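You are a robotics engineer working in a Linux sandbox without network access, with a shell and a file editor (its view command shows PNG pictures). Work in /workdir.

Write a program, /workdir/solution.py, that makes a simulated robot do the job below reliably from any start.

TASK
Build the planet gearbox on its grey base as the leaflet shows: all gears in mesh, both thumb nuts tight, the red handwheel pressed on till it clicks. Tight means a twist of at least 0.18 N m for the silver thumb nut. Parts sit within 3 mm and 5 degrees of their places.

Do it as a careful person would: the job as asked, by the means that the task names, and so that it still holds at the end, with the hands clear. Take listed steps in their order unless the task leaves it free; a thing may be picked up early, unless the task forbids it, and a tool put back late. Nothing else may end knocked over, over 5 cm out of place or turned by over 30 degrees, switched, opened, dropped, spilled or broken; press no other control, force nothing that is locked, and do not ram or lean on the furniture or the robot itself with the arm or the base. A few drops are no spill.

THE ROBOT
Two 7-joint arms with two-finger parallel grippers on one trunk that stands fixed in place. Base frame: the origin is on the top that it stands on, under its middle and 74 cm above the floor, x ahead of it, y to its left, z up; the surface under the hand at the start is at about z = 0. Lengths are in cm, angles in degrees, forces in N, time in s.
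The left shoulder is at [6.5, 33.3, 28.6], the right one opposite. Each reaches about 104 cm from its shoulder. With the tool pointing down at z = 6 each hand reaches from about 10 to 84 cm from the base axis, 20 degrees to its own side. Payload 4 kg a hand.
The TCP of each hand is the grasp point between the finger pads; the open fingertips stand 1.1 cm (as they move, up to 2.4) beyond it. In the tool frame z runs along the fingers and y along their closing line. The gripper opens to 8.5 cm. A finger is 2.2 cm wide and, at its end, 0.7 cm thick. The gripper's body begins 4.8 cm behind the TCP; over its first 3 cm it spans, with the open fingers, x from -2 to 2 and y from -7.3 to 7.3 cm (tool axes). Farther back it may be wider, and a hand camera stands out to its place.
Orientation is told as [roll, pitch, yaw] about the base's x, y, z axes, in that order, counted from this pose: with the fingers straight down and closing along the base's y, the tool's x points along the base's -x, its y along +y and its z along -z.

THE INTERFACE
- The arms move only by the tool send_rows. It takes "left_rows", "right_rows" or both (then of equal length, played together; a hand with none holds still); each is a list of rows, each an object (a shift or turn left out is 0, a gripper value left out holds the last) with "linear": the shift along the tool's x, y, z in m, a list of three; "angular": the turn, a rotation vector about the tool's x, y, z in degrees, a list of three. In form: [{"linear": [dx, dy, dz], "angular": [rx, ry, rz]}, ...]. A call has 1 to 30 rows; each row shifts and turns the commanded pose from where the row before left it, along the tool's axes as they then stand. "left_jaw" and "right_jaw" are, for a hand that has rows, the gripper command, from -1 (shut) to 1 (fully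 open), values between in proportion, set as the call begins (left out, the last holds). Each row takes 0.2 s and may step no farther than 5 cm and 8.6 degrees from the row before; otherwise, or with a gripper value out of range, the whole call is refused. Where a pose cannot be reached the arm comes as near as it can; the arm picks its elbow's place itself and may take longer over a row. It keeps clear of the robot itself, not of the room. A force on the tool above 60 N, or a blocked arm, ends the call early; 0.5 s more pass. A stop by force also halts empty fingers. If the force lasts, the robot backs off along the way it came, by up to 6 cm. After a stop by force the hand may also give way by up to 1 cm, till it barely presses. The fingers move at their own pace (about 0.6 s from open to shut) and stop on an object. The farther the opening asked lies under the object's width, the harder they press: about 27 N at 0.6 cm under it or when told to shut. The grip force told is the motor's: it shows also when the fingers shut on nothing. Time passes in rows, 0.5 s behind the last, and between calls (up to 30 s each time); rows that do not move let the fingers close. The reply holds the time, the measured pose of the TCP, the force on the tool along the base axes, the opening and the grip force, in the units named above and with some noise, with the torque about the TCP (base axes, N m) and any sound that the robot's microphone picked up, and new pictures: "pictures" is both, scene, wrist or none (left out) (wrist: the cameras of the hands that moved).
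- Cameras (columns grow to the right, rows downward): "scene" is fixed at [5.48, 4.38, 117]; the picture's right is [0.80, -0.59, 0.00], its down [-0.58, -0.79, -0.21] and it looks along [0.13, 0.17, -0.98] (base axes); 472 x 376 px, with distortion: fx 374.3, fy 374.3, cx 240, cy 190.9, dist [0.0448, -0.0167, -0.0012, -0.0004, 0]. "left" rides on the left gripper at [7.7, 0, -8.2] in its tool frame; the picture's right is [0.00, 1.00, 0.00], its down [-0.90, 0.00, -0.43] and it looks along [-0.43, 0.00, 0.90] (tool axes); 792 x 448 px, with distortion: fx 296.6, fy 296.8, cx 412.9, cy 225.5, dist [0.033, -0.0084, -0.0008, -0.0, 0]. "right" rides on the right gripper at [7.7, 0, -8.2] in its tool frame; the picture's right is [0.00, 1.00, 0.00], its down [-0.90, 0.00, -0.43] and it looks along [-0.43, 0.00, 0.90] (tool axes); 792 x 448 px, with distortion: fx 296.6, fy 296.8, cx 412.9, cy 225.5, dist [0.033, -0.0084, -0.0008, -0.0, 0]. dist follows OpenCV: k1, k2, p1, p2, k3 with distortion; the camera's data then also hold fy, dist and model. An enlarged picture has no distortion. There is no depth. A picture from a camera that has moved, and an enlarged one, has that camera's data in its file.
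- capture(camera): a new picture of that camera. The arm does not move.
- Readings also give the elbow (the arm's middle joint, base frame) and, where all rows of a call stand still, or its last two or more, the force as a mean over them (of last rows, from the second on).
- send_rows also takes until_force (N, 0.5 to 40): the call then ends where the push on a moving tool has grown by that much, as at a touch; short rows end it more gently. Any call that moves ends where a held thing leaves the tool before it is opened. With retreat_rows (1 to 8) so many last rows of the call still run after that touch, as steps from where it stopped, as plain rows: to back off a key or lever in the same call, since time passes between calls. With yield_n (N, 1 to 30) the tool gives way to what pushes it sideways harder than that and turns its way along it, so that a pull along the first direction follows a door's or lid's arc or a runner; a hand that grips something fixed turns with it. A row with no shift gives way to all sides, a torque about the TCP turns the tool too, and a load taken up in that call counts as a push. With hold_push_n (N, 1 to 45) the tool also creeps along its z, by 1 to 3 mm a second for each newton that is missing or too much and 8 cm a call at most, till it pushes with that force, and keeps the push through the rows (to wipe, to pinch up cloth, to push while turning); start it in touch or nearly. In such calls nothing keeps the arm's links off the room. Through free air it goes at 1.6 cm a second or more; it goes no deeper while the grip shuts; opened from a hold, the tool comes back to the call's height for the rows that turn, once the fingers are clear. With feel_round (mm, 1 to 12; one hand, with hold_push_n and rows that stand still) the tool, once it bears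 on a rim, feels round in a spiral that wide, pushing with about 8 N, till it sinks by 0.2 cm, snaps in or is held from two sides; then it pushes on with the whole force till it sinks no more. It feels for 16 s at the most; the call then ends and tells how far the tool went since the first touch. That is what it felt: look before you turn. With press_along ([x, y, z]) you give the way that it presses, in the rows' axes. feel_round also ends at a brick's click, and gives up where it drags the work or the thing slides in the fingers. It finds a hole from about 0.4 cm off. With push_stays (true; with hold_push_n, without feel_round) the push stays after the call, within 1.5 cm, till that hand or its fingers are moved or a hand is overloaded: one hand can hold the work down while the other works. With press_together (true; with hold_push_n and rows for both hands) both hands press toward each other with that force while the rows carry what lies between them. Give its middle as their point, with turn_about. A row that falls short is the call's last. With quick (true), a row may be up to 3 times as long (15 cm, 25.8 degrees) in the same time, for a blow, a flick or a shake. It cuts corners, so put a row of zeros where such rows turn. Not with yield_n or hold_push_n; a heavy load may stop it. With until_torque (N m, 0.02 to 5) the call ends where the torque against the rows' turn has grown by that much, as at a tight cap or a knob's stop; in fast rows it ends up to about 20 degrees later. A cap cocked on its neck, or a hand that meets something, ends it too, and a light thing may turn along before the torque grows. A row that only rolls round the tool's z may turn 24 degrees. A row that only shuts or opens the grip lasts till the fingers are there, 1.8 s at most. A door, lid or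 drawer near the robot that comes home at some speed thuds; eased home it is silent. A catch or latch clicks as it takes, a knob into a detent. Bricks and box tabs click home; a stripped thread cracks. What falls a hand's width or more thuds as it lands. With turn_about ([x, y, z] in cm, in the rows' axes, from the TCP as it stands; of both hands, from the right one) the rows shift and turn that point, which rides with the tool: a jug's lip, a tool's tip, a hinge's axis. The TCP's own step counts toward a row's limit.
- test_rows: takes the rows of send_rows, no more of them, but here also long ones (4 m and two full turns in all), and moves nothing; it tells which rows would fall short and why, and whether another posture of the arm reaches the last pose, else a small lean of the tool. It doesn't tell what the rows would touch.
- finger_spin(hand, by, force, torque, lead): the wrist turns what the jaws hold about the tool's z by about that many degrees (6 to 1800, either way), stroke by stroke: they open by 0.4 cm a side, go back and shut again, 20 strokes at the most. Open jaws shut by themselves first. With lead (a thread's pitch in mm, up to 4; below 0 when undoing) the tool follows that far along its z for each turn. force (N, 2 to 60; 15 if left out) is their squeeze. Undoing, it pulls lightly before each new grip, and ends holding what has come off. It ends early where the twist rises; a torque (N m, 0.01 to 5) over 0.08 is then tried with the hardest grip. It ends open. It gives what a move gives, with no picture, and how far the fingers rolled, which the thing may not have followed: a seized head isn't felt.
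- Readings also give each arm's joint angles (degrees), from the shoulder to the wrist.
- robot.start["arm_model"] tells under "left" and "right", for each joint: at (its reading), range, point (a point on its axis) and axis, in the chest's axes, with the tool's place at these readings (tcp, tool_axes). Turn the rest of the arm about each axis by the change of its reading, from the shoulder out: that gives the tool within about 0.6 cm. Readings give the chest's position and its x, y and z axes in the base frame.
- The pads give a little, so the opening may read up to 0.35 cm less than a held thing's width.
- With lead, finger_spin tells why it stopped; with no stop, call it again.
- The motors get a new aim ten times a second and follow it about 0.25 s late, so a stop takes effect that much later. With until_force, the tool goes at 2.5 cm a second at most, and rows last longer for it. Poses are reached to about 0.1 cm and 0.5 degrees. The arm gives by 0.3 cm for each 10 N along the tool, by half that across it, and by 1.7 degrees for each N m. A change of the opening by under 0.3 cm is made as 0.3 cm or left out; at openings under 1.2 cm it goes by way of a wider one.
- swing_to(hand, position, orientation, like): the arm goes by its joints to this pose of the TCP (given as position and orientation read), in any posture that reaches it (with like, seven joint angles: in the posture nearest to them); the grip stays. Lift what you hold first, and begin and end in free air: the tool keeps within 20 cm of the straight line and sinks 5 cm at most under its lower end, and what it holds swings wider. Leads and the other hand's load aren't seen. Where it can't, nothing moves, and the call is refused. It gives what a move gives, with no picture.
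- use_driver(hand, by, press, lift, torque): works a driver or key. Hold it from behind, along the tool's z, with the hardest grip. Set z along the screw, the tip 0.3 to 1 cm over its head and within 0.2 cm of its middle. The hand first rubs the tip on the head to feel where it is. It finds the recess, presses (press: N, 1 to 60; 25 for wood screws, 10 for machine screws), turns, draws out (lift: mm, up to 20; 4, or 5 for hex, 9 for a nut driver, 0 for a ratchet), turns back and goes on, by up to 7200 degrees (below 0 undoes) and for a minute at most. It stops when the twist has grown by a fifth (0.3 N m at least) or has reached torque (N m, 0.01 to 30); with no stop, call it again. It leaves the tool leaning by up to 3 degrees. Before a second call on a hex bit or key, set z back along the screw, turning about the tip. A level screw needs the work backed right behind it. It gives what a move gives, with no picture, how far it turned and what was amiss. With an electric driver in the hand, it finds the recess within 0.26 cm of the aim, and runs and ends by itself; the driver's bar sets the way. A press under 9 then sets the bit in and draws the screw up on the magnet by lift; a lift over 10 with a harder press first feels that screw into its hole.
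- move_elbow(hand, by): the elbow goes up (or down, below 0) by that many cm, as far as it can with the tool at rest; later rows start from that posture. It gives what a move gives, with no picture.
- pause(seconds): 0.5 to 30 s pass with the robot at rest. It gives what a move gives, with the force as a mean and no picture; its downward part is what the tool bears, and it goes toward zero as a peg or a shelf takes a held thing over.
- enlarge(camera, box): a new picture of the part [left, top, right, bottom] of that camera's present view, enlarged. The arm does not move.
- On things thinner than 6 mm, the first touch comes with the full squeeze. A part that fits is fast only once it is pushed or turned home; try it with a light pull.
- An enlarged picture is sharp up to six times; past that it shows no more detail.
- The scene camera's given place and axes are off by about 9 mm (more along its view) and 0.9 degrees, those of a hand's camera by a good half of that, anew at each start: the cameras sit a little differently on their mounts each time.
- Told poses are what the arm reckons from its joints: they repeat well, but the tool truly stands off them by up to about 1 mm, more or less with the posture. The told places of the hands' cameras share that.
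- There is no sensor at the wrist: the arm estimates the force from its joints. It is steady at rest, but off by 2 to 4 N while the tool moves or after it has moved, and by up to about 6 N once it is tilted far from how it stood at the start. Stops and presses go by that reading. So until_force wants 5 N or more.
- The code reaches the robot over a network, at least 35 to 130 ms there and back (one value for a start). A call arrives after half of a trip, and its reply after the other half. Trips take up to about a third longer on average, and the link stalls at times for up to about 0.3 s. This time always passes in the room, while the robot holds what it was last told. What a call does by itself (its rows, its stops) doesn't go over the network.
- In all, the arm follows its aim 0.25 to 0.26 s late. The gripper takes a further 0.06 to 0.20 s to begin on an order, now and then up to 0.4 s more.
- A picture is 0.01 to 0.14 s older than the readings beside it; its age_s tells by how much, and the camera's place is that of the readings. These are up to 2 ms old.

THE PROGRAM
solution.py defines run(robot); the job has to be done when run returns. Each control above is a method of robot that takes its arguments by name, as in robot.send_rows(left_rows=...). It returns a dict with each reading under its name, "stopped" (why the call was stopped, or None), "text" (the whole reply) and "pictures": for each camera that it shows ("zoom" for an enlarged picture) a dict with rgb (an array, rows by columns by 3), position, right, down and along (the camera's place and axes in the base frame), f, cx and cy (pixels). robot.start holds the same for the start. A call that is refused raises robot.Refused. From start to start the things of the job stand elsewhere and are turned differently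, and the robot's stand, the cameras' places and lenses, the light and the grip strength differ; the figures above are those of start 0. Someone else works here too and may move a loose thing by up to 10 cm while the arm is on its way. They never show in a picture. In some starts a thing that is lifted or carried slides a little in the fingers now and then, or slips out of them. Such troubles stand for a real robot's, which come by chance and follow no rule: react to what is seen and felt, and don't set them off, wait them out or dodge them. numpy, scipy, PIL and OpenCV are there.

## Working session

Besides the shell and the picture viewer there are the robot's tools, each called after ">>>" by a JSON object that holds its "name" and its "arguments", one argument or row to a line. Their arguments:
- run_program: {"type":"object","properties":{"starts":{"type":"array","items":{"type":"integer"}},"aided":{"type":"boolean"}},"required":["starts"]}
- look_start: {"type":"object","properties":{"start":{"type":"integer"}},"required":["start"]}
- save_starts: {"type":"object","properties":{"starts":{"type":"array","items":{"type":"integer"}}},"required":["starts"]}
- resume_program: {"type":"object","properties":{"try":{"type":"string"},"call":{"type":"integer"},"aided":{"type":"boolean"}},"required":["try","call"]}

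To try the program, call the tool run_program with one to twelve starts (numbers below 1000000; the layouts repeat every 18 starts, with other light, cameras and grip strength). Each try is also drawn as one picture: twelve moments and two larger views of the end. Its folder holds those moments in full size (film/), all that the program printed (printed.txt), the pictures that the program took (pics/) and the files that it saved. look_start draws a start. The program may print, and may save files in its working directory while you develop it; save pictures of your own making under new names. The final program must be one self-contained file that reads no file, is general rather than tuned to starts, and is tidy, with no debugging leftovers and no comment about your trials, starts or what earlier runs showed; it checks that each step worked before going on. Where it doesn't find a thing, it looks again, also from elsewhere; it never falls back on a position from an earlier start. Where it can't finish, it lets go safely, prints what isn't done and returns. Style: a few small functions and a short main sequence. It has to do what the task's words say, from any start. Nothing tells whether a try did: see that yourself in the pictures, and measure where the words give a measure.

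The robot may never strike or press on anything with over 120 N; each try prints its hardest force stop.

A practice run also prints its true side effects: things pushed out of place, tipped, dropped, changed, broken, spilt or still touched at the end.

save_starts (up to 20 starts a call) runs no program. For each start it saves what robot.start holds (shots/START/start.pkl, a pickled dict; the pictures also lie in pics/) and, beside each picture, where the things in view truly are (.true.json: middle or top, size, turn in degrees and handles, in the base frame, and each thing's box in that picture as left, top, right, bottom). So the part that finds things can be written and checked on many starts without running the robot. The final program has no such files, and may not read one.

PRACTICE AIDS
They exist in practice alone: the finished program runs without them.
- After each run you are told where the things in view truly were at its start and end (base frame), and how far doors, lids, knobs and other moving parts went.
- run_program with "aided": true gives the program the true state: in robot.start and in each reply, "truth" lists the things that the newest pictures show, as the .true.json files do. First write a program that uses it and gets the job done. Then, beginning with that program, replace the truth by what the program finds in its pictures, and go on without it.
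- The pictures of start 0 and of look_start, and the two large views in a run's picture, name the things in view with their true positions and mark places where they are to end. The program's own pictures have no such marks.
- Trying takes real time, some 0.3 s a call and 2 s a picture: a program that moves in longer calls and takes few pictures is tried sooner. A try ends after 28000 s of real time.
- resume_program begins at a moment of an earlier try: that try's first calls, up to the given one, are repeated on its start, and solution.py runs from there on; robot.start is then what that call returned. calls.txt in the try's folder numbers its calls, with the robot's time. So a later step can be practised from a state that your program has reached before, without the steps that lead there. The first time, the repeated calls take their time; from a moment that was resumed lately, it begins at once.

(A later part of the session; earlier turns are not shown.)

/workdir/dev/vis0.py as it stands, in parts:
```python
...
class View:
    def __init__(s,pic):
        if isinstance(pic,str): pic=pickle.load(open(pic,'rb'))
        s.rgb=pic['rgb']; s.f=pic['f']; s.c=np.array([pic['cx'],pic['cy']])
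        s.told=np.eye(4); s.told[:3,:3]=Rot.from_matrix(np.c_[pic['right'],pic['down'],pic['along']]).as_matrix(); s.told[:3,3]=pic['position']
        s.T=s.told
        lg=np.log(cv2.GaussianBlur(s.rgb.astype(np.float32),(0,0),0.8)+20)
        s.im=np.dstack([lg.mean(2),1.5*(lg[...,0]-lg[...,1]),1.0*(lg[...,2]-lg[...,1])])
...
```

View /tmp/a.png

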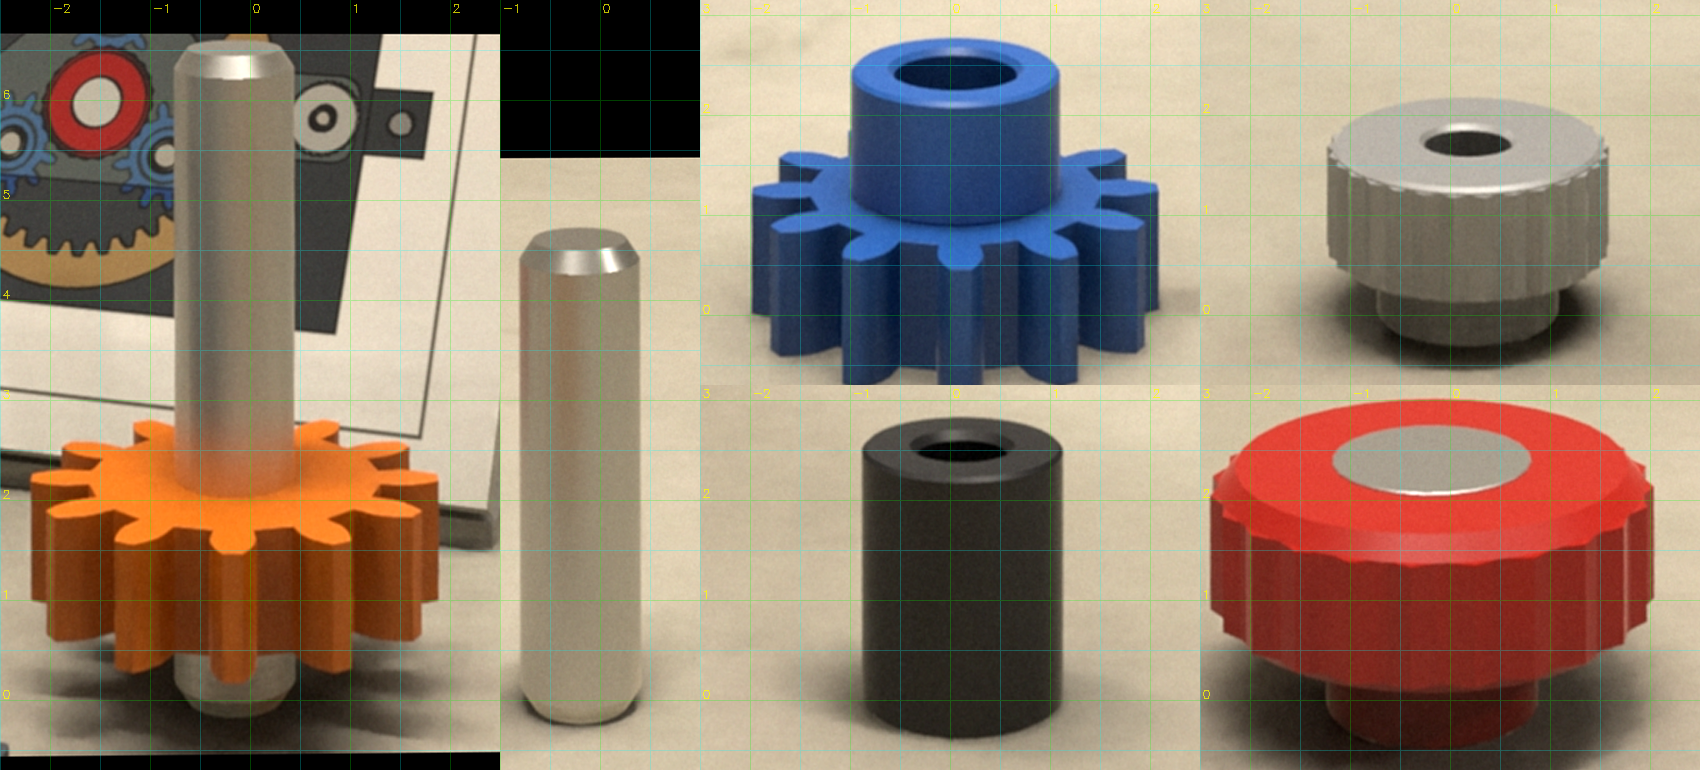

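View /tmp/b.png

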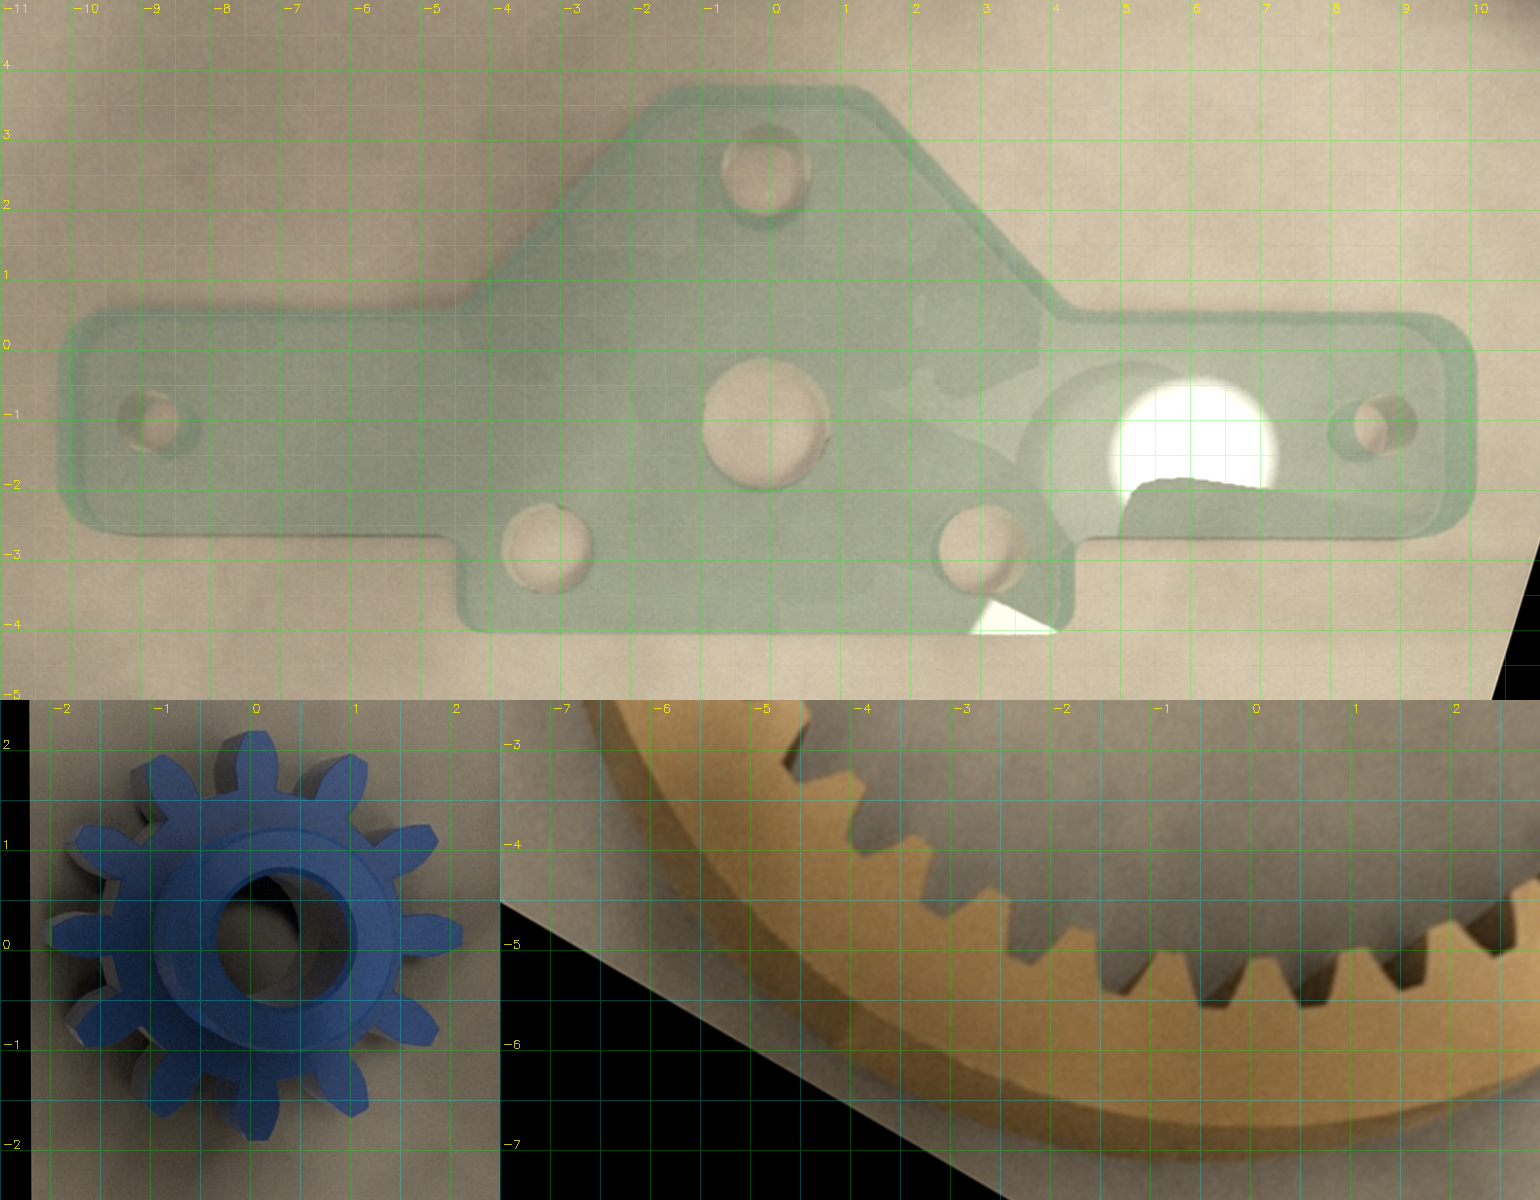

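```bash
mkdir -p /workdir/src; cd /workdir/src; cat > a_shapes.py <<'E'
"""Builds the planet gearbox on its grey base, in the order of the leaflet.

Lengths are in cm and angles in degrees; a pose is a 4 x 4 matrix. Things are found by
laying the edges of their shapes over enlarged pictures of the hand cameras.
"""
from dataclasses import dataclass
from itertools import product

import cv2
import numpy as np
from numpy.linalg import inv, norm
from scipy.optimize import least_squares
from scipy.spatial.transform import Rotation


class Trouble(Exception):
    """A step did not work out."""


# ---------------------------------------------------------------- poses

def frame(at=(0, 0, 0), turn=(0, 0, 0)):
    pose = np.eye(4)
    pose[:3, :3] = Rotation.from_rotvec(np.asarray(turn, float), degrees=True).as_matrix()
    pose[:3, 3] = at
    return pose


def spin(angle):
    return frame(turn=(0, 0, angle))


def up(height):
    return frame((0, 0, height))


def apply(pose, points):
    return np.asarray(points, float) @ pose[:3, :3].T + pose[:3, 3]


def turn_of(pose):
    return Rotation.from_matrix(pose[:3, :3]).as_rotvec(degrees=True)


def bearing(vector):
    return np.degrees(np.arctan2(vector[1], vector[0]))


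def lean_of(pose):
    return np.degrees(np.arccos(np.clip(pose[2, 2], -1, 1)))


def wrap(angle, period=360):
    return (angle + period / 2) % period - period / 2


def polar(radius, angle):
    return np.stack([radius * np.cos(np.radians(angle)), radius * np.sin(np.radians(angle))], -1)


def unit(vectors):
    return vectors / (norm(vectors, axis=-1, keepdims=True) + 1e-12)


# ---------------------------------------------------------------- shapes

def circle(radius, centre=(0, 0)):
    return polar(radius, np.arange(0, 360, 7.5)) + centre


def box(x0, x1, y0, y1):
    return np.array([(x0, y0), (x1, y0), (x1, y1), (x0, y1)], float)


def toothed(count, flank):
    """The outline of a gear; flank holds (radius, half width) from a tooth's root to its tip."""
    radius, half = np.array(flank).T
    side = np.degrees(np.arcsin(half / radius))
    angles = np.r_[-side, side[::-1]] + np.arange(count)[:, None] * 360 / count
    return polar(np.r_[radius, radius[::-1]], angles).reshape(-1, 2)


def along_outline(outline, step):
    """Evenly spaced points of a closed outline, and its direction at each."""
    sides = np.roll(outline, -1, 0) - outline
    ends = np.cumsum(norm(sides, axis=1))
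    way = np.arange(step / 2, ends[-1], step)
    k = np.searchsorted(ends, way)
    return outline[k] + sides[k] - unit(sides[k]) * (ends[k] - way)[:, None], unit(sides[k])


def at_height(points, z):
    return np.c_[points, np.full(len(points), z)]


class Solid:
    """A stack of prisms, each given as (its top, outline, outlines of holes or islands...)."""

    def __init__(self, bottom, *layers, step=0.14):
        self.levels = np.array([bottom] + [layer[0] for layer in layers], float)
        self.outlines = [layer[1:] for layer in layers]
        self.step = step
        self.radius = max(norm(o, axis=1).max() for group in self.outlines for o in group)
        self.middle = np.array([0, 0, (self.levels[0] + self.levels[-1]) / 2])
        self.size = np.hypot(self.radius, self.middle[2] - bottom)
        self.cell = self.radius / 250
        self.filled = np.zeros((len(layers) + 2, 512, 512), np.uint8)
        for mask, group in zip(self.filled[1:], self.outlines):
            cv2.fillPoly(mask, [np.int32(np.round(16 * (o / self.cell + 256))) for o in group], 1, shift=4)
        self.core = np.array([cv2.erode(mask, np.ones((3, 3))) for mask in self.filled])
        self.rims, self.rim_ways = map(np.vstack, zip(*self.open_rims()))

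    def prisms(self):
        return [(z0, z1, o) for z0, z1, group in zip(self.levels, self.levels[1:], self.outlines) for o in group]

    def holds(self, points, masks):
        column, row = np.moveaxis(np.clip(points[..., :2] / self.cell + 256.5, 0, 511).astype(int), -1, 0)
        return masks[np.searchsorted(self.levels, points[..., 2]), row, column] > 0

    def open_rims(self):
        for z0, z1, outline in self.prisms():
            points, ways = along_outline(outline, self.step)
            across = ways[:, ::-1] * [1, -1] * max(0.03, 1.6 * self.cell)
            if self.holds(at_height(points - across, (z0 + z1) / 2), self.filled).mean() < 0.5:
                across = -across
            for z, beyond in ((z0, z0 - 0.01), (z1, z1 + 0.01)):
                bare = ~self.holds(at_height(points - across, beyond), self.filled)
                yield at_height(points, z)[bare], at_height(ways, 0)[bare]

    def edges(self, eye):
        """Points and directions of the rims, and of the upright edges that bound it as seen from eye."""
        points = [self.rims]
        for z0, z1, outline in self.prisms():
            sides, sight = np.roll(outline, -1, 0) - outline, eye[:2] - outline
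            facing = sides[:, 0] * sight[:, 1] > sides[:, 1] * sight[:, 0]
            corners = outline[facing != np.roll(facing, 1)]
            step = self.step * norm(eye) / max(norm(eye[:2]), 0.1)
            points += [at_height(corners, z) for z in np.arange(z0 + step, z1 - step / 2, step)]
        points = np.vstack(points)
        return points, np.vstack([self.rim_ways, np.tile([0, 0, 1], (len(points) - len(self.rims), 1))])

    def hides(self, points, eye):
        rays = unit(eye - points)
        near = np.maximum(0, ((self.middle - points) * rays).sum(1) - self.size)
        depths = near[:, None] + np.geomspace(0.12, 2 * self.size, 36)
        return self.holds(points[:, None] + rays[:, None] * depths[..., None], self.core).any(1)


GEAR = toothed(12, [(1.42, 0.185), (1.70, 0.215), (1.88, 0.175), (2.05, 0.09)])
RING_TEETH = toothed(36, [(5.20, 0.305), (5.72, 0.135)])
AXLE_SEATS = polar(3.6, np.array([0, 120, 240]))
STUD_SEATS = np.array([(0, -8.8), (0, 8.8)])
HALF_PLATE = np.array([(-3, 4.1), (-2.9, 4.32), (-2.7, 4.4), (-1.75, 4.42), (-1.6, 4.6), (-1.6, 9.3), (-1.5, 9.7),
                       (-1.2, 10), (-0.8, 10.1), (0.8, 10.1), (1.2, 10), (1.5, 9.7), (1.6, 9.3), (1.6, 4.5),
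                       (1.7, 4.2), (4.6, 1.6), (4.75, 1.35), (4.8, 1.05)])
PLATE_OUTLINE = np.vstack([HALF_PLATE, HALF_PLATE[::-1] * [1, -1]])
BASE = Solid(-1.6, (-1, box(-7.5, 7.5, -10.5, 10.5)),
             (0, box(-7.5, 7.5, -10.5, 10.5), circle(0.6), *[circle(0.6, c) for c in AXLE_SEATS]),
             (4.55, *[circle(0.39, c) for c in STUD_SEATS]), (4.7, *[circle(0.3, c) for c in STUD_SEATS]), step=0.3)
SHAPES = dict(
    axle=Solid(0, (0.2, circle(0.45)), (4.4, circle(0.6)), (4.6, circle(0.45)), step=0.1),
    sun=Solid(0, (0.2, circle(0.45)), (1, circle(0.6)), (2.2, GEAR), (6.3, circle(0.6)), (6.5, circle(0.45))),
    planet=Solid(0, (1.2, GEAR, circle(0.64)), (2.4, circle(1.04), circle(0.64))),
    ring=Solid(0, (1.4, circle(6.9), RING_TEETH), step=0.2),
    spacer=Solid(0, (2.5, circle(1), circle(0.46)), step=0.1),
    plate=Solid(0, (0.9, PLATE_OUTLINE, circle(0.92), *[circle(0.64, c) for c in AXLE_SEATS],
                    *[circle(0.45, c) for c in STUD_SEATS]), step=0.25),
    bush=Solid(0, (0.9, circle(0.88), circle(0.63)), (1.7, circle(1.3), circle(0.63)), step=0.1),
    nut=Solid(0, (0.6, circle(0.9), circle(0.43)), (1.7, circle(1.38), circle(0.43)), step=0.1),
    wheel=Solid(0, (0.9, circle(1.05), circle(0.6)), (2.15, circle(2.17)), (2.38, circle(1.95)), (2.4, circle(1))),
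)
E
cat > b_vision.py <<'E'


# ---------------------------------------------------------------- pictures

class View:
    """An enlarged picture, the pose of its camera, and the things that may hide others in it."""

    def __init__(self, picture, mount_error, screens=()):
        self.rgb, self.focus = picture["rgb"], picture["f"]
        self.centre = np.array([picture["cx"], picture["cy"]])
        self.told = camera_pose(picture)
        self.pose = self.told @ mount_error
        self.screens = list(screens)
        self.limit = np.array(self.rgb.shape[1::-1]) - 1
        logs = np.log(cv2.GaussianBlur(self.rgb.astype(np.float32), (0, 0), 0.9) + 20)
        self.tones = np.dstack([logs.mean(2), 1.5 * (logs[..., 0] - logs[..., 1]), logs[..., 2] - logs[..., 1]])
        self.maps = {}

    def pixels(self, points, camera=None):
        seen = apply(inv(self.pose if camera is None else camera), points)
        return self.centre + self.focus * seen[..., :2] / np.maximum(seen[..., 2:], 0.1)

    def ground(self, pixel, height=0.0):
        ray = self.pose[:3, :3] @ np.r_[(pixel - self.centre) / self.focus, 1]
        return self.pose[:3, 3] + ray * (height - self.pose[2, 3]) / min(ray[2], -0.01)

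    def scale(self, point):
        """Pixels to a cm at a point."""
        return self.focus / max(apply(inv(self.pose), point)[2], 0.1)

    def shows(self, points, margin=4):
        pixels = self.pixels(points)
        shown = ((pixels > margin) & (pixels < self.limit - margin)).all(1)
        for solid, pose in self.screens:
            back = inv(pose)
            shown[shown] = ~solid.hides(apply(back, points[shown]), apply(back, self.pose[:3, 3]))
        return shown

    def edges_of(self, solid, pose):
        """The solid's edge points that are in sight (own frame), their pixels, and their normals in the picture."""
        eye = apply(inv(pose), self.pose[:3, 3])
        points, ways = solid.edges(eye)
        shown = ~solid.hides(points, eye)
        shown[shown] = self.shows(apply(pose, points[shown]))
        points, ways = points[shown], ways[shown]
        pixels = self.pixels(apply(pose, points))
        return points, pixels, unit(self.pixels(apply(pose, points + 0.01 * ways)) - pixels)[:, ::-1] * [1, -1]

    def nearest_edges(self, pixels, normals, reach):
        """How far along each normal the picture has an edge, and how clear that is (0 to 1)."""
        steps = np.arange(-reach - 2, reach + 3)
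        profile = 0
        for aside in (-1.5, 0, 1.5):
            at = np.float32((pixels + aside * normals[:, ::-1] * [1, -1])[:, None] + steps[:, None] * normals[:, None])
            profile += cv2.remap(self.tones, at[..., 0], at[..., 1], cv2.INTER_CUBIC, None, cv2.BORDER_REPLICATE) / 3
        slope = norm(profile[:, 2:] - profile[:, :-2], axis=2) / 2
        before, here, after = slope[:, :-2], slope[:, 1:-1], slope[:, 2:]
        merit = ((here >= before) & (here >= after)) * np.sqrt(here) * np.exp(-0.5 * (steps[2:-2] / reach) ** 2)
        best = np.arange(len(pixels)), merit.argmax(1)
        fine = (before - after)[best] / np.minimum(2 * (before - 2 * here + after)[best], -1e-6)
        clear = np.clip((here[best] - 0.005) / 0.012, 0, 1) * (merit[best] > 0)
        return steps[2:-2][best[1]] + np.clip(fine, -0.5, 0.5), clear

    def edge_maps(self, spread):
        """For eight directions: how clearly an edge runs across that direction within spread pixels."""
        if spread not in self.maps:
            dx, dy = (cv2.Sobel(self.tones, -1, *order, scale=1 / 8) for order in ((1, 0), (0, 1)))
            cos2, sin2 = (cv2.GaussianBlur(a.sum(2), (0, 0), 1.2) for a in (dx * dx - dy * dy, 2 * dx * dy))
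            power = np.hypot(cos2, sin2) + 1e-12
            clear = np.clip((np.sqrt(power) - 0.004) / 0.012, 0, 1)
            disc = cv2.getStructuringElement(cv2.MORPH_ELLIPSE, (2 * spread + 1,) * 2)
            maps = [clear * np.maximum((c * cos2 + s * sin2) / power, 0) ** 2 for c, s in polar(1, np.arange(8) * 45)]
            self.maps[spread] = np.array([cv2.blur(cv2.dilate(np.float32(m), disc), (spread + 1 | 1,) * 2) for m in maps])
        return self.maps[spread]

    def agreement(self, solid, pose, shifts, tolerance):
        """The share of the solid's edges that the picture bears out, for each shift of the pose."""
        _, pixels, normals = self.edges_of(solid, pose)
        if len(pixels) < 12:
            return np.zeros(len(shifts))
        some = np.unique(np.linspace(0, len(pixels) - 1, 160).astype(int))
        middle = apply(pose, solid.middle)
        maps = self.edge_maps(int(np.ceil(tolerance * self.scale(middle) / 2) * 2))
        moved = pixels[some] + (self.pixels(middle + shifts) - self.pixels(middle))[:, None]
        column, row = np.clip(moved + 0.5, 0, self.limit).astype(int).T
        return maps[np.round(bearing(normals[some].T) / 22.5).astype(int)[:, None] % 8, row, column].mean(0)


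def camera_pose(picture):
    axes = Rotation.from_matrix(np.c_[picture["right"], picture["down"], picture["along"]])
    return frame(picture["position"], axes.as_rotvec(degrees=True))


def grid(reach, step, axes=((1, 0, 0), (0, 1, 0))):
    ticks = np.arange(-round(reach / step), round(reach / step) + 1) * step
    return np.array(list(product(ticks, repeat=len(axes)))) @ np.array(axes, float)


def likely_poses(views, solid, poses, shifts, tolerance, count):
    """The few poses, each at its best shift, that agree most with the pictures."""
    found = []
    for pose in poses:
        scores = sum(view.agreement(solid, pose, shifts, tolerance) for view in views)
        found.append((scores.max(), frame(shifts[scores.argmax()]) @ pose))
    return [pose for _, pose in sorted(found, key=lambda pair: -pair[0])[:count]]


def fit_edges(views, solid, model, leeway, reaches):
    """Fits the numbers of model(numbers) -> (pose, camera mount error or None); leeway is how far each may stray.

    Returns them with the share of the solid's edges that the pictures bear out.
    """
    numbers, stiffness, share = np.zeros(len(leeway)), np.diag(1 / np.square(leeway)), 0.0

    def misfit(values):
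        pose, error = model(values)
        return np.concatenate([((view.pixels(apply(pose, points), None if error is None else view.told @ error)
                                 - goals) * normals).sum(1) / slack for view, points, goals, normals, slack, _ in matches])

    for reach in reaches:
        pose, error = model(numbers)
        matches = []
        for view in views:
            view.pose = view.pose if error is None else view.told @ error
            points, pixels, normals = view.edges_of(solid, pose)
            if len(points) < 12:
                return numbers, 0.0
            span = max(3, round(reach * view.scale(apply(pose, solid.middle))))
            offsets, clear = view.nearest_edges(pixels, normals, span)
            matches.append((view, points, pixels + offsets[:, None] * normals, normals, max(1, span / 4), clear))
        clear, miss = np.concatenate([match[-1] for match in matches]), misfit(numbers)
        slopes = np.array([(misfit(numbers + nudge) - miss) / 1e-3 for nudge in 1e-3 * np.eye(len(numbers))]).T
        change = np.zeros(len(numbers))
        for power in (1, 1, 1, 2, 2, 2):
            weighted = slopes.T * clear / (1 + (miss + slopes @ change) ** 2) ** power
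            change = -np.linalg.solve(weighted @ slopes + stiffness, weighted @ miss + stiffness @ numbers)
        numbers = numbers + change
        share = np.mean(clear * (abs(miss + slopes @ change) < 1.5))
    return numbers, share


def refine(views, solid, pose, leeway, axes=np.eye(4), reaches=(0.25, 0.15, 0.1, 0.06, 0.04)):
    """The pose that fits best, and its score. leeway: shifts along and turns about the axes, then its own spin."""
    pivot = axes.copy()
    pivot[:3, 3] = apply(pose, solid.middle)

    def model(numbers):
        return pivot @ frame(numbers[:3], numbers[3:6]) @ inv(pivot) @ pose @ spin(numbers[6]), None

    numbers, score = fit_edges(views, solid, model, np.maximum(leeway, 1e-4), reaches)
    return model(numbers)[0], score
E
cd ../dev; cat > dv.py <<'E'
import sys,pickle,glob,time,json,os
_src=''.join(open(f).read() for f in sorted(glob.glob('/workdir/src/[a-z]_*.py')))
exec(compile(_src,'sol','exec'))
from PIL import Image
np.set_printoptions(suppress=True,precision=2,linewidth=170)
def draw(v,items,s=1,text=''):
    im=cv2.resize(np.clip(v.rgb*1.25,0,255).astype(np.uint8),None,fx=s,fy=s,interpolation=cv2.INTER_AREA if s<1 else cv2.INTER_CUBIC)
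    for solid,pose in items:
        for u in v.edges_of(solid,pose)[1]:
            cv2.circle(im,(int(round((u[0]+.5)*s-.5)),int(round((u[1]+.5)*s-.5))),1 if s>=1 else 0,(0,255,0),-1)
    cv2.putText(im,text,(3,14),0,.5,(255,255,0)); return im
def tile(ims,cols,out='/tmp/a.png'):
    h=max(i.shape[0] for i in ims);w=max(i.shape[1] for i in ims); W=np.zeros((h*((len(ims)+cols-1)//cols),w*cols,3),np.uint8)
    for k,i in enumerate(ims): W[k//cols*h:k//cols*h+i.shape[0],k%cols*w:k%cols*w+i.shape[1]]=i
    Image.fromarray(W).save(out)
E
cat > t4.py <<'E'
from dv import *
x=np.load('x1.npy'); CAL=frame(x[:3],x[3:6])
T={'axle':[37.9,-28.8,0],'sun':[46.7,1.7,0],'planet':[21.0,26.8,0],'spacer':[22.3,-20.7,0],'nut':[16.7,-13.7,0],'wheel':[47.9,-26.2,0],'bush':[19.5,3.9,0],'plate':[54.8,-12.2,0],'ring':[37.7,36.9,0]}
ims=[]
for n,c in T.items():
    V=[View(pickle.load(open(f,'rb')),CAL) for f in sorted(glob.glob(f'../runs/006_start1/{n}?.pkl'))]
    t0=time.time()
    ang={'sun':range(0,30,5),'planet':range(0,30,5),'ring':(0,2.5,5,7.5),'plate':range(0,360,4)}.get(n,[0])
    P=likely_poses(V[:2],SHAPES[n],[frame(np.array(c)+[.5,.4,0])@spin(a) for a in ang],grid(1.5,.15),.1,1)[0]
    t1=time.time()
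    for vs in (V[:1],V[1:2],V):
        Q,s=refine(vs,SHAPES[n],P,[1,1,1,10,10,0,10 if len(ang)>1 else 0])
        print(n,len(vs),P[:3,3],Q[:3,3],turn_of(Q),round(s,2),round(t1-t0,2),round(time.time()-t1,2))
    ims+=[draw(v,[(SHAPES[n],Q)],1)[:,196-(196 if n in('plate','ring') else 0):][:,:400] for v in (V[0],V[-1])]
tile(ims[:16],4)
E
python3 t4.py
```

```text
axle 1 [ 37.95 -28.7    0.  ] [ 37.89 -28.63  -0.51] [ 0.16 -0.28 -0.  ] 0.49 0.33 0.01
axle 1 [ 37.95 -28.7    0.  ] [ 37.97 -28.64   0.04] [-0.31  0.01  0.  ] 0.69 0.33 0.03
axle 3 [ 37.95 -28.7    0.  ] [ 37.97 -28.59   0.03] [ 0.16  0.05 -0.  ] 0.62 0.33 0.06
sun 1 [46.75  1.8   0.  ] [46.78  1.84  0.14] [ 0.02  0.25 18.14] 0.77 0.28 0.02
sun 1 [46.75  1.8   0.  ] [46.7   1.86  0.14] [-0.19  0.24 18.1 ] 0.75 0.28 0.04
sun 3 [46.75  1.8   0.  ] [46.75  1.86 -0.01] [-0.15  0.32 17.97] 0.56 0.28 0.09
planet 1 [21.05 26.9   0.  ] [21.02 26.95  0.2 ] [-0.15  0.15  0.11] 0.64 0.32 0.02
planet 1 [21.05 26.9   0.  ] [21.08 26.95  0.16] [-0.57  0.34  0.06] 0.67 0.32 0.05
planet 4 [21.05 26.9   0.  ] [21.05 26.94  0.03] [0.22 0.16 0.07] 0.57 0.32 0.13
spacer 1 [ 22.35 -20.6    0.  ] [ 22.32 -20.55   0.  ] [-0.05  0.17 -0.  ] 0.89 0.24 0.02
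spacer 1 [ 22.35 -20.6    0.  ] [ 22.24 -20.53  -0.07] [ 0.31  0.55 -0.  ] 0.81 0.24 0.03
spacer 3 [ 22.35 -20.6    0.  ] [ 22.29 -20.55   0.04] [-0.18  0.82 -0.  ] 0.72 0.24 0.07
nut 1 [ 16.75 -13.6    0.  ] [ 16.68 -13.72  -0.17] [-4.47  1.75 -0.  ] 0.63 0.23 0.02
nut 1 [ 16.75 -13.6    0.  ] [ 16.58 -13.49  -0.12] [ 1.95  1.81 -0.  ] 0.65 0.23 0.03
nut 3 [ 16.75 -13.6    0.  ] [ 16.72 -13.56   0.04] [-0.75  0.06  0.  ] 0.5 0.23 0.07
wheel 1 [ 47.95 -26.1    0.  ] [ 47.65 -26.04  -0.24] [ 0.32  4.83 -0.  ] 0.64 0.22 0.02
wheel 1 [ 47.95 -26.1    0.  ] [ 47.91 -26.04   0.05] [0.01 0.09 0.  ] 0.66 0.22 0.04
wheel 3 [ 47.95 -26.1    0.  ] [ 47.91 -26.02   0.04] [0.35 0.17 0.  ] 0.52 0.22 0.1
bush 1 [19.55  4.    0.  ] [19.55  3.99  0.04] [-0.51  0.26  0.  ] 0.95 0.24 0.02
bush 1 [19.55  4.    0.  ] [19.57  3.99  0.06] [-0.13 -0.62  0.  ] 0.93 0.24 0.03
bush 3 [19.55  4.    0.  ] [19.55  3.98  0.03] [-0.62 -0.14  0.  ] 0.69 0.24 0.08
plate 1 [ 54.85 -12.1    0.  ] [ 54.8  -12.07   0.1 ] [ -0.12   0.17 -58.19] 0.86 1.03 0.02
plate 1 [ 54.85 -12.1    0.  ] [ 54.82 -12.1    0.09] [ -0.12  -0.13 -58.18] 0.93 1.03 0.04
plate 3 [ 54.85 -12.1    0.  ] [ 54.81 -12.08   0.06] [ -0.1    0.06 -58.15] 0.89 1.03 0.08
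ring 1 [37.75 37.    0.  ] [37.73 37.02  0.05] [-0.14 -0.    5.86] 0.96 0.14 0.03
ring 1 [37.75 37.    0.  ] [37.71 37.01  0.04] [-0.13  0.    5.9 ] 0.97 0.14 0.07
ring 2 [37.75 37.    0.  ] [37.72 37.01  0.04] [-0.14 -0.02  5.87] 0.96 0.14 0.14
```

View /tmp/a.png

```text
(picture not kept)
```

```bash
cd /workdir; ls . src dev runs; python3 - <<'E'
import pickle,numpy as np
for s in (0,5,11,17):
    d=pickle.load(open(f'shots/{s}/start.pkl','rb'))
    for h in('left','right'):
        p=d['pictures'][h]; print(s,h,p['f'],p['cx'],p['cy'],p['dist'],d['arm_model'][h]['point'][:2],d['chest position'])
E
```

```text
.:
dev
pics
runs
shots
solution.py
src
start0
sum.py

dev:
dv.py
lib0.py
mont.py
t1.py
t2.py
t3.py
t4.py
vis0.py
x1.npy

runs:
002_start1
003_start1
004_start1
005_start1
006_start1

src:
a_shapes.py
b_vision.py
0 left 296.6 412.9 225.5 [ 0.033  -0.0084 -0.0008 -0.      0.    ] [[6.0, 33.0, -12.83], [6.46, 33.29, 0.0]] [0.01, 0.0, 28.57]
0 right 296.6 412.9 225.5 [ 0.033  -0.0084 -0.0008 -0.      0.    ] [[6.0, -33.0, -12.83], [6.33, -33.42, 0.0]] [0.01, 0.0, 28.57]
5 left 296.6 412.9 225.5 [ 0.033  -0.0084 -0.0008 -0.      0.    ] [[6.0, 33.0, -12.83], [6.34, 33.41, 0.0]] [-0.01, -0.0, 28.58]
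5 right 296.6 412.9 225.5 [ 0.033  -0.0084 -0.0008 -0.      0.    ] [[6.0, -33.0, -12.83], [6.09, -33.53, 0.0]] [-0.01, -0.0, 28.58]
11 left 296.6 412.9 225.5 [ 0.033  -0.0084 -0.0008 -0.      0.    ] [[6.0, 33.0, -12.83], [6.4, 33.36, 0.0]] [-0.0, 0.0, 28.57]
11 right 296.6 412.9 225.5 [ 0.033  -0.0084 -0.0008 -0.      0.    ] [[6.0, -33.0, -12.83], [5.94, -33.53, 0.0]] [-0.0, 0.0, 28.57]
17 left 296.6 412.9 225.5 [ 0.033  -0.0084 -0.0008 -0.      0.    ] [[6.0, 33.0, -12.83], [6.29, 33.45, 0.0]] [-0.02, 0.0, 28.57]
17 right 296.6 412.9 225.5 [ 0.033  -0.0084 -0.0008 -0.      0.    ] [[6.0, -33.0, -12.83], [6.2, -33.5, 0.0]] [-0.02, 0.0, 28.57]
```

```bash
cd /workdir/src; sed -i 's/wheel=Solid(0, (0.9, circle(1.05), circle(0.6)), (2.15, circle(2.17))/wheel=Solid(0, (1, circle(1.05), circle(0.62)), (2.15, circle(2.17))/' a_shapes.py
cat > c_arm.py <<'E'


# ---------------------------------------------------------------- the arms

DOWN = frame(turn=(180, 0, 0))
OPEN = 8.5
TRAVEL_HEIGHT = 13


def tool_pose(at, heading, tilt=0):
    """Fingers down, the camera on the side of heading; tilt swings the fingers away from that side."""
    return frame(at) @ spin(heading) @ frame(turn=(0, tilt, 0)) @ DOWN


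def fingertip(gap):
    """How far the fingertips stand beyond the TCP."""
    return np.sqrt(5.75 ** 2 - (gap / 2 - 0.55) ** 2) - 3.3


def hand_boxes(gap):
    """The room that the hand takes, as (low corner, high corner) in the tool frame; y stands for both sides."""
    tip, pad = fingertip(gap), gap / 2
    return np.array([[(-1.1, pad, tip - 1.2), (1.1, pad + 0.8, tip)], [(-1.2, pad, tip - 3.8), (1.2, pad + 1.5, tip - 1.2)],
                     [(-2, pad, -4.8), (2, pad + 3.5, tip - 3.8)], [(-2, 0, -7.8), (2, 7.3, -4.8)],
                     [(-5.5, 0, -36), (5.5, 7.3, -7.8)], [(2, 0, -14), (10.5, 3.5, -6.5)]])


def clearance(tool, gap, obstacles):
    """The least distance from the hand to the obstacle points; its bulky rear has to keep a cm more."""
    points = apply(inv(tool), obstacles)
    points = points[(abs(points - [0, 0, -15]) < [16, 13, 24]).all(1)]
    points[:, 1] = abs(points[:, 1])
    boxes = hand_boxes(gap)
    outside = np.maximum(boxes[:, :1] - points, points - boxes[:, 1:])
    distances = norm(np.maximum(outside, 0), axis=2) + np.minimum(outside.max(2), 0)
    return (distances.min(1, initial=5) - [0, 0, 0.2, 0.5, 1, 1]).min()


def fingers_solid(gap):
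    tip, pad = fingertip(gap), max(gap / 2, 0.05)
    return Solid(-8, *[(z, box(-x, x, pad, pad + y), box(-x, x, -pad - y, -pad))
                       for z, x, y in ((tip - 3.8, 2, 5), (tip - 1.2, 1.15, 1.5), (tip + 0.05, 1.15, 0.9))], step=2)


def between(start, goal, roll, share):
    """A pose on the straight way from start to goal, on which the tool rolls by the given angle."""
    rest = turn_of(inv(start) @ goal @ spin(-roll))
    pose = start @ frame(turn=rest * share) @ spin(roll * share)
    pose[:3, 3] += (goal - start)[:3, 3] * share
    return pose


class Hand:
    def __init__(self, robot, name, readings):
        self.robot, self.name, self.readings = robot, name, readings
        model = robot.start["arm_model"][name]
        joints = np.array(model["point"] + [model["tcp"]]) + robot.start["chest position"]
        self.shoulder = np.r_[joints[0, :2], joints[1, 2]]
        self.links = norm(joints[[3, 5, 7]] - joints[[1, 3, 5]], axis=1)
        self.side = np.sign(model["axis"][0][2])
        self.lens = robot.start["pictures"][name]
        self.mount = inv(self.pose) @ camera_pose(self.lens)
        self.mount_error = np.eye(4)
        self.base = None

    def read(self, what):
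        return np.array(self.readings[f"{self.name}_{what}"], float)

    @property
    def pose(self):
        turn = Rotation.from_euler("xyz", self.read("orientation"), degrees=True).as_rotvec(degrees=True)
        return frame(self.read("position"), turn) @ DOWN @ spin(180)

    @property
    def gap(self):
        return float(self.read("finger_gap"))

    def call(self, control, **arguments):
        reply = getattr(self.robot, control)(**arguments)
        self.readings.update(reply)
        return reply

    def posture(self, tool):
        """The joint angles for a tool pose with the elbow straight up, or None if it is out of reach."""
        upper, fore, last = self.links
        wrist = apply(tool, (0, 0, -last)) - self.shoulder
        span, out = norm(wrist), norm(wrist[:2])
        if out < 12 or not upper - fore < span < upper + fore:
            return None
        bend = np.degrees(np.arccos((span ** 2 - upper ** 2 - fore ** 2) / (2 * upper * fore)))
        stoop = bearing((wrist[2], out)) - bearing(polar(fore, bend) + (upper, 0))
        rest = inv(spin(bearing(wrist)) @ frame(turn=(0, stoop + bend, 0))) @ tool
        twist, nod, roll = bearing(rest[:2, 2]), lean_of(rest), wrap(bearing(rest[2, :2] * [1, -1]))
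        if not (22 < bend < 141 and 12 < nod < 112 and abs(twist) < 120 and abs(roll) < 160 and abs(bearing(wrist)) < 125):
            return None
        return np.array([bearing(wrist), stoop, 0, bend, -twist, nod, -roll]) * np.tile([self.side, 1], 4)[:7]

    def roll_to(self, start, goal, angles):
        """The roll from start to goal that keeps the wrist within its range; angles are the joints at start."""
        turn = Rotation.from_matrix((inv(start) @ goal)[:3, :3]).as_quat()
        ahead = self.posture(goal)
        guess = 0 if ahead is None else -self.side * (ahead - angles) @ [1, 0, 0.6, 0, 0.6, 0, 1]
        return guess + wrap(2 * bearing((turn[3], turn[2])) - guess)

    def send(self, rows, **options):
        if "gap" in options:
            options[f"{self.name}_jaw"] = float(np.clip(2 * options.pop("gap") / OPEN - 1, -1, 1))
        return self.call("send_rows", **{f"{self.name}_rows": rows}, **options)

    def follow(self, poses, **options):
        """Goes through the poses, a row to each."""
        steps = [inv(a) @ b for a, b in zip([self.pose] + poses, poses)]
        rows = [dict(linear=(step[:3, 3] / 100).tolist(), angular=turn_of(step).tolist()) for step in steps]
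        for first in range(0, len(rows), 28):
            reply = self.send(rows[first:first + 28] + [{}] * 2, **options)
            if reply["stopped"]:
                break
        return reply

    def move(self, goal, step=3.0, roll=None, **options):
        """Goes straight to a pose, at most step cm to a row."""
        start = self.pose
        roll = self.roll_to(start, goal, self.read("joint angles")) if roll is None else roll
        turn = abs(roll) + norm(turn_of(inv(start) @ goal @ spin(-roll)))
        count = int(max(norm((goal - start)[:3, 3]) / step, turn / 8)) + 1
        return self.follow([between(start, goal, roll, (k + 1) / count) for k in range(count)], **options)

    def swing(self, goal):
        """Goes to a pose by the joints, and ends with the elbow straight up."""
        turn = Rotation.from_matrix((goal @ spin(180) @ DOWN)[:3, :3]).as_euler("xyz", degrees=True)
        self.call("swing_to", hand=self.name, position=goal[:3, 3].tolist(), orientation=turn.tolist(),
                  like=self.posture(goal).tolist())

    def set_gap(self, gap):
        return self.send([{}] * 3, gap=gap)

    def look(self, point, size, screens=()):
        """An enlarged picture that shows about size cm round a point."""
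        self.call("pause", seconds=0.5)
        seen = apply(inv(self.pose @ self.mount @ self.mount_error), point)
        limit = np.array(self.lens["rgb"].shape[1::-1])
        half = np.clip(size / 2 * self.lens["f"] / seen[2], limit[1] / 12, limit[1] / 2.2) * limit / limit[1]
        centre = np.clip(self.lens["f"] * seen[:2] / seen[2] + (self.lens["cx"], self.lens["cy"]), half, limit - half)
        reply = self.call("enlarge", camera=self.name, box=np.r_[centre - half, centre + half].astype(int).tolist())
        return View(reply["pictures"]["zoom"], self.mount_error, [(fingers_solid(self.gap), self.pose), *screens])
E
cat > ../dev/dbg.py <<'E'


# ---- development only
import pickle as _pk, time as _tm, sys as _sys
np.set_printoptions(suppress=True, precision=2, linewidth=200)
_LOG = open('log.txt', 'w', buffering=1)
_N = [0, 0]
def log(*a):
    print(*a, file=_LOG)
_look, _call = Hand.look, Hand.call
def _look2(self, point, size, screens=()):
    v = _look(self, point, size, screens)
    _N[0] += 1
    v.id = _N[0]
    pic = dict(self.readings['pictures']['zoom'])
    pic['rgb'] = cv2.imencode('.png', pic['rgb'][..., ::-1])[1]
    names = {id(s): k for k, s in SHAPES.items()}; names[id(BASE)] = 'base'
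    _pk.dump(dict(pic=pic, err=self.mount_error, tool=self.pose, gap=self.gap, hand=self.name, point=np.array(point), size=size, base=self.base,
                  screens=[(names.get(id(s)), p) for s, p in screens], who=_sys._getframe(1).f_code.co_name), open(f'v{_N[0]:03d}.pkl', 'wb'))
    log(f'  look v{_N[0]:03d}', self.name, _sys._getframe(1).f_code.co_name, np.array(point), size)
    return v
def _call2(self, control, **a):
    r = _call(self, control, **a)
    _N[1] += 1
    if control not in ('enlarge', 'pause', 'test_rows', 'capture') or (control == 'pause' and a['seconds'] != 0.5):
        n = self.name
        opts = {k: (np.round(v, 2).tolist() if not isinstance(v, str) else v) for k, v in a.items() if not k.endswith('_rows') and k not in ('hand', 'like', 'position', 'orientation')}
        known = ('t', 'stopped', 'text', 'pictures', 'truth')
        extra = {k: v for k, v in r.items() if k not in known and not k.startswith(('left_', 'right_', 'chest', 'left joints', 'right joints'))}
        log(f'    #{_N[1]} {r["t"]} {n[0]} {control[:5]}{len(a.get(n+"_rows", []))}', opts or '', r[n + '_position'], r[n + '_orientation'], 'F', r.get(n + '_mean force', r[n + '_wrist_force']), 'g', r[n + '_finger_gap'], r[n + '_grip_force'],
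            'j', np.round(r[n + '_joint angles']).astype(int).tolist(), r['stopped'] or '', extra or '')
    return r
Hand.look, Hand.call = _look2, _call2
E
cd ../dev; cat >> dv.py <<'E'
def load(f,err=None):
    d=pickle.load(open(f,'rb')); pic=dict(d['pic']); pic['rgb']=cv2.imdecode(pic['rgb'],1)[...,::-1].copy()
    sc=[(BASE if n=='base' else SHAPES[n],p) for n,p in d['screens'] if n]
    v=View(pic,d['err'] if err is None else err,[(fingers_solid(d['gap']),d['tool'])]+sc); v.d=d; return v
E
cat > t5.py <<'E'
from dv import *
class R: start=pickle.load(open('../shots/1/start.pkl','rb'))
for n in('left','right'):
    h=Hand(R,n,dict(R.start)); print(h.links,h.side,h.mount,h.pose)
    print(h.posture(tool_pose((34.3,7.09,13.24),90,-20)),h.posture(tool_pose((38.78,11.4,11.01),0,25)),h.posture(tool_pose((34.3,11.4,12),180)),h.posture(tool_pose((25,58,30),0)))
E
python3 t5.py
cat > /workdir/mk.sh <<'E'
#!/bin/bash
# builds solution.py: the sources, then any development files given
cd /workdir; cat src/[a-z]_*.py "$@" > solution.py; python3 -m py_compile solution.py && wc -l solution.py
E
chmod +x /workdir/mk.sh
```

```text
[42.08 31.44 30.95] -1.0 [[-0.   -0.9  -0.43  7.68]
 [ 1.    0.   -0.    0.11]
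 [ 0.   -0.43  0.9  -8.18]
 [ 0.    0.    0.    1.  ]] [[-1.   -0.    0.   44.35]
 [-0.    1.   -0.   12.15]
 [ 0.   -0.   -1.   30.94]
 [ 0.    0.    0.    1.  ]]
[  52.23   33.38   -0.     99.52   13.5    63.79 -149.99] [ 25.24  40.94  -0.    91.74 -11.02  70.53 -19.42] [ 37.38  22.32  -0.   119.07   0.    38.62 142.62] [-52.77   2.01  -0.   105.94  -0.    72.05  52.77]
[42.09 31.45 30.95] 1.0 [[ 0.   -0.9  -0.43  7.64]
 [ 1.    0.   -0.    0.14]
 [ 0.   -0.43  0.9  -8.11]
 [ 0.    0.    0.    1.  ]] [[ -1.     0.    -0.    48.22]
 [  0.     1.    -0.   -25.12]
 [  0.    -0.    -1.    26.91]
 [  0.     0.     0.     1.  ]]
[ 46.19  28.13   0.   109.91 -28.03  30.26  66.72] [ 44.07  56.47   0.    57.5  -17.17  84.79 -39.66] [ 57.49  39.68   0.    85.3   -0.    55.01 122.51] None
```

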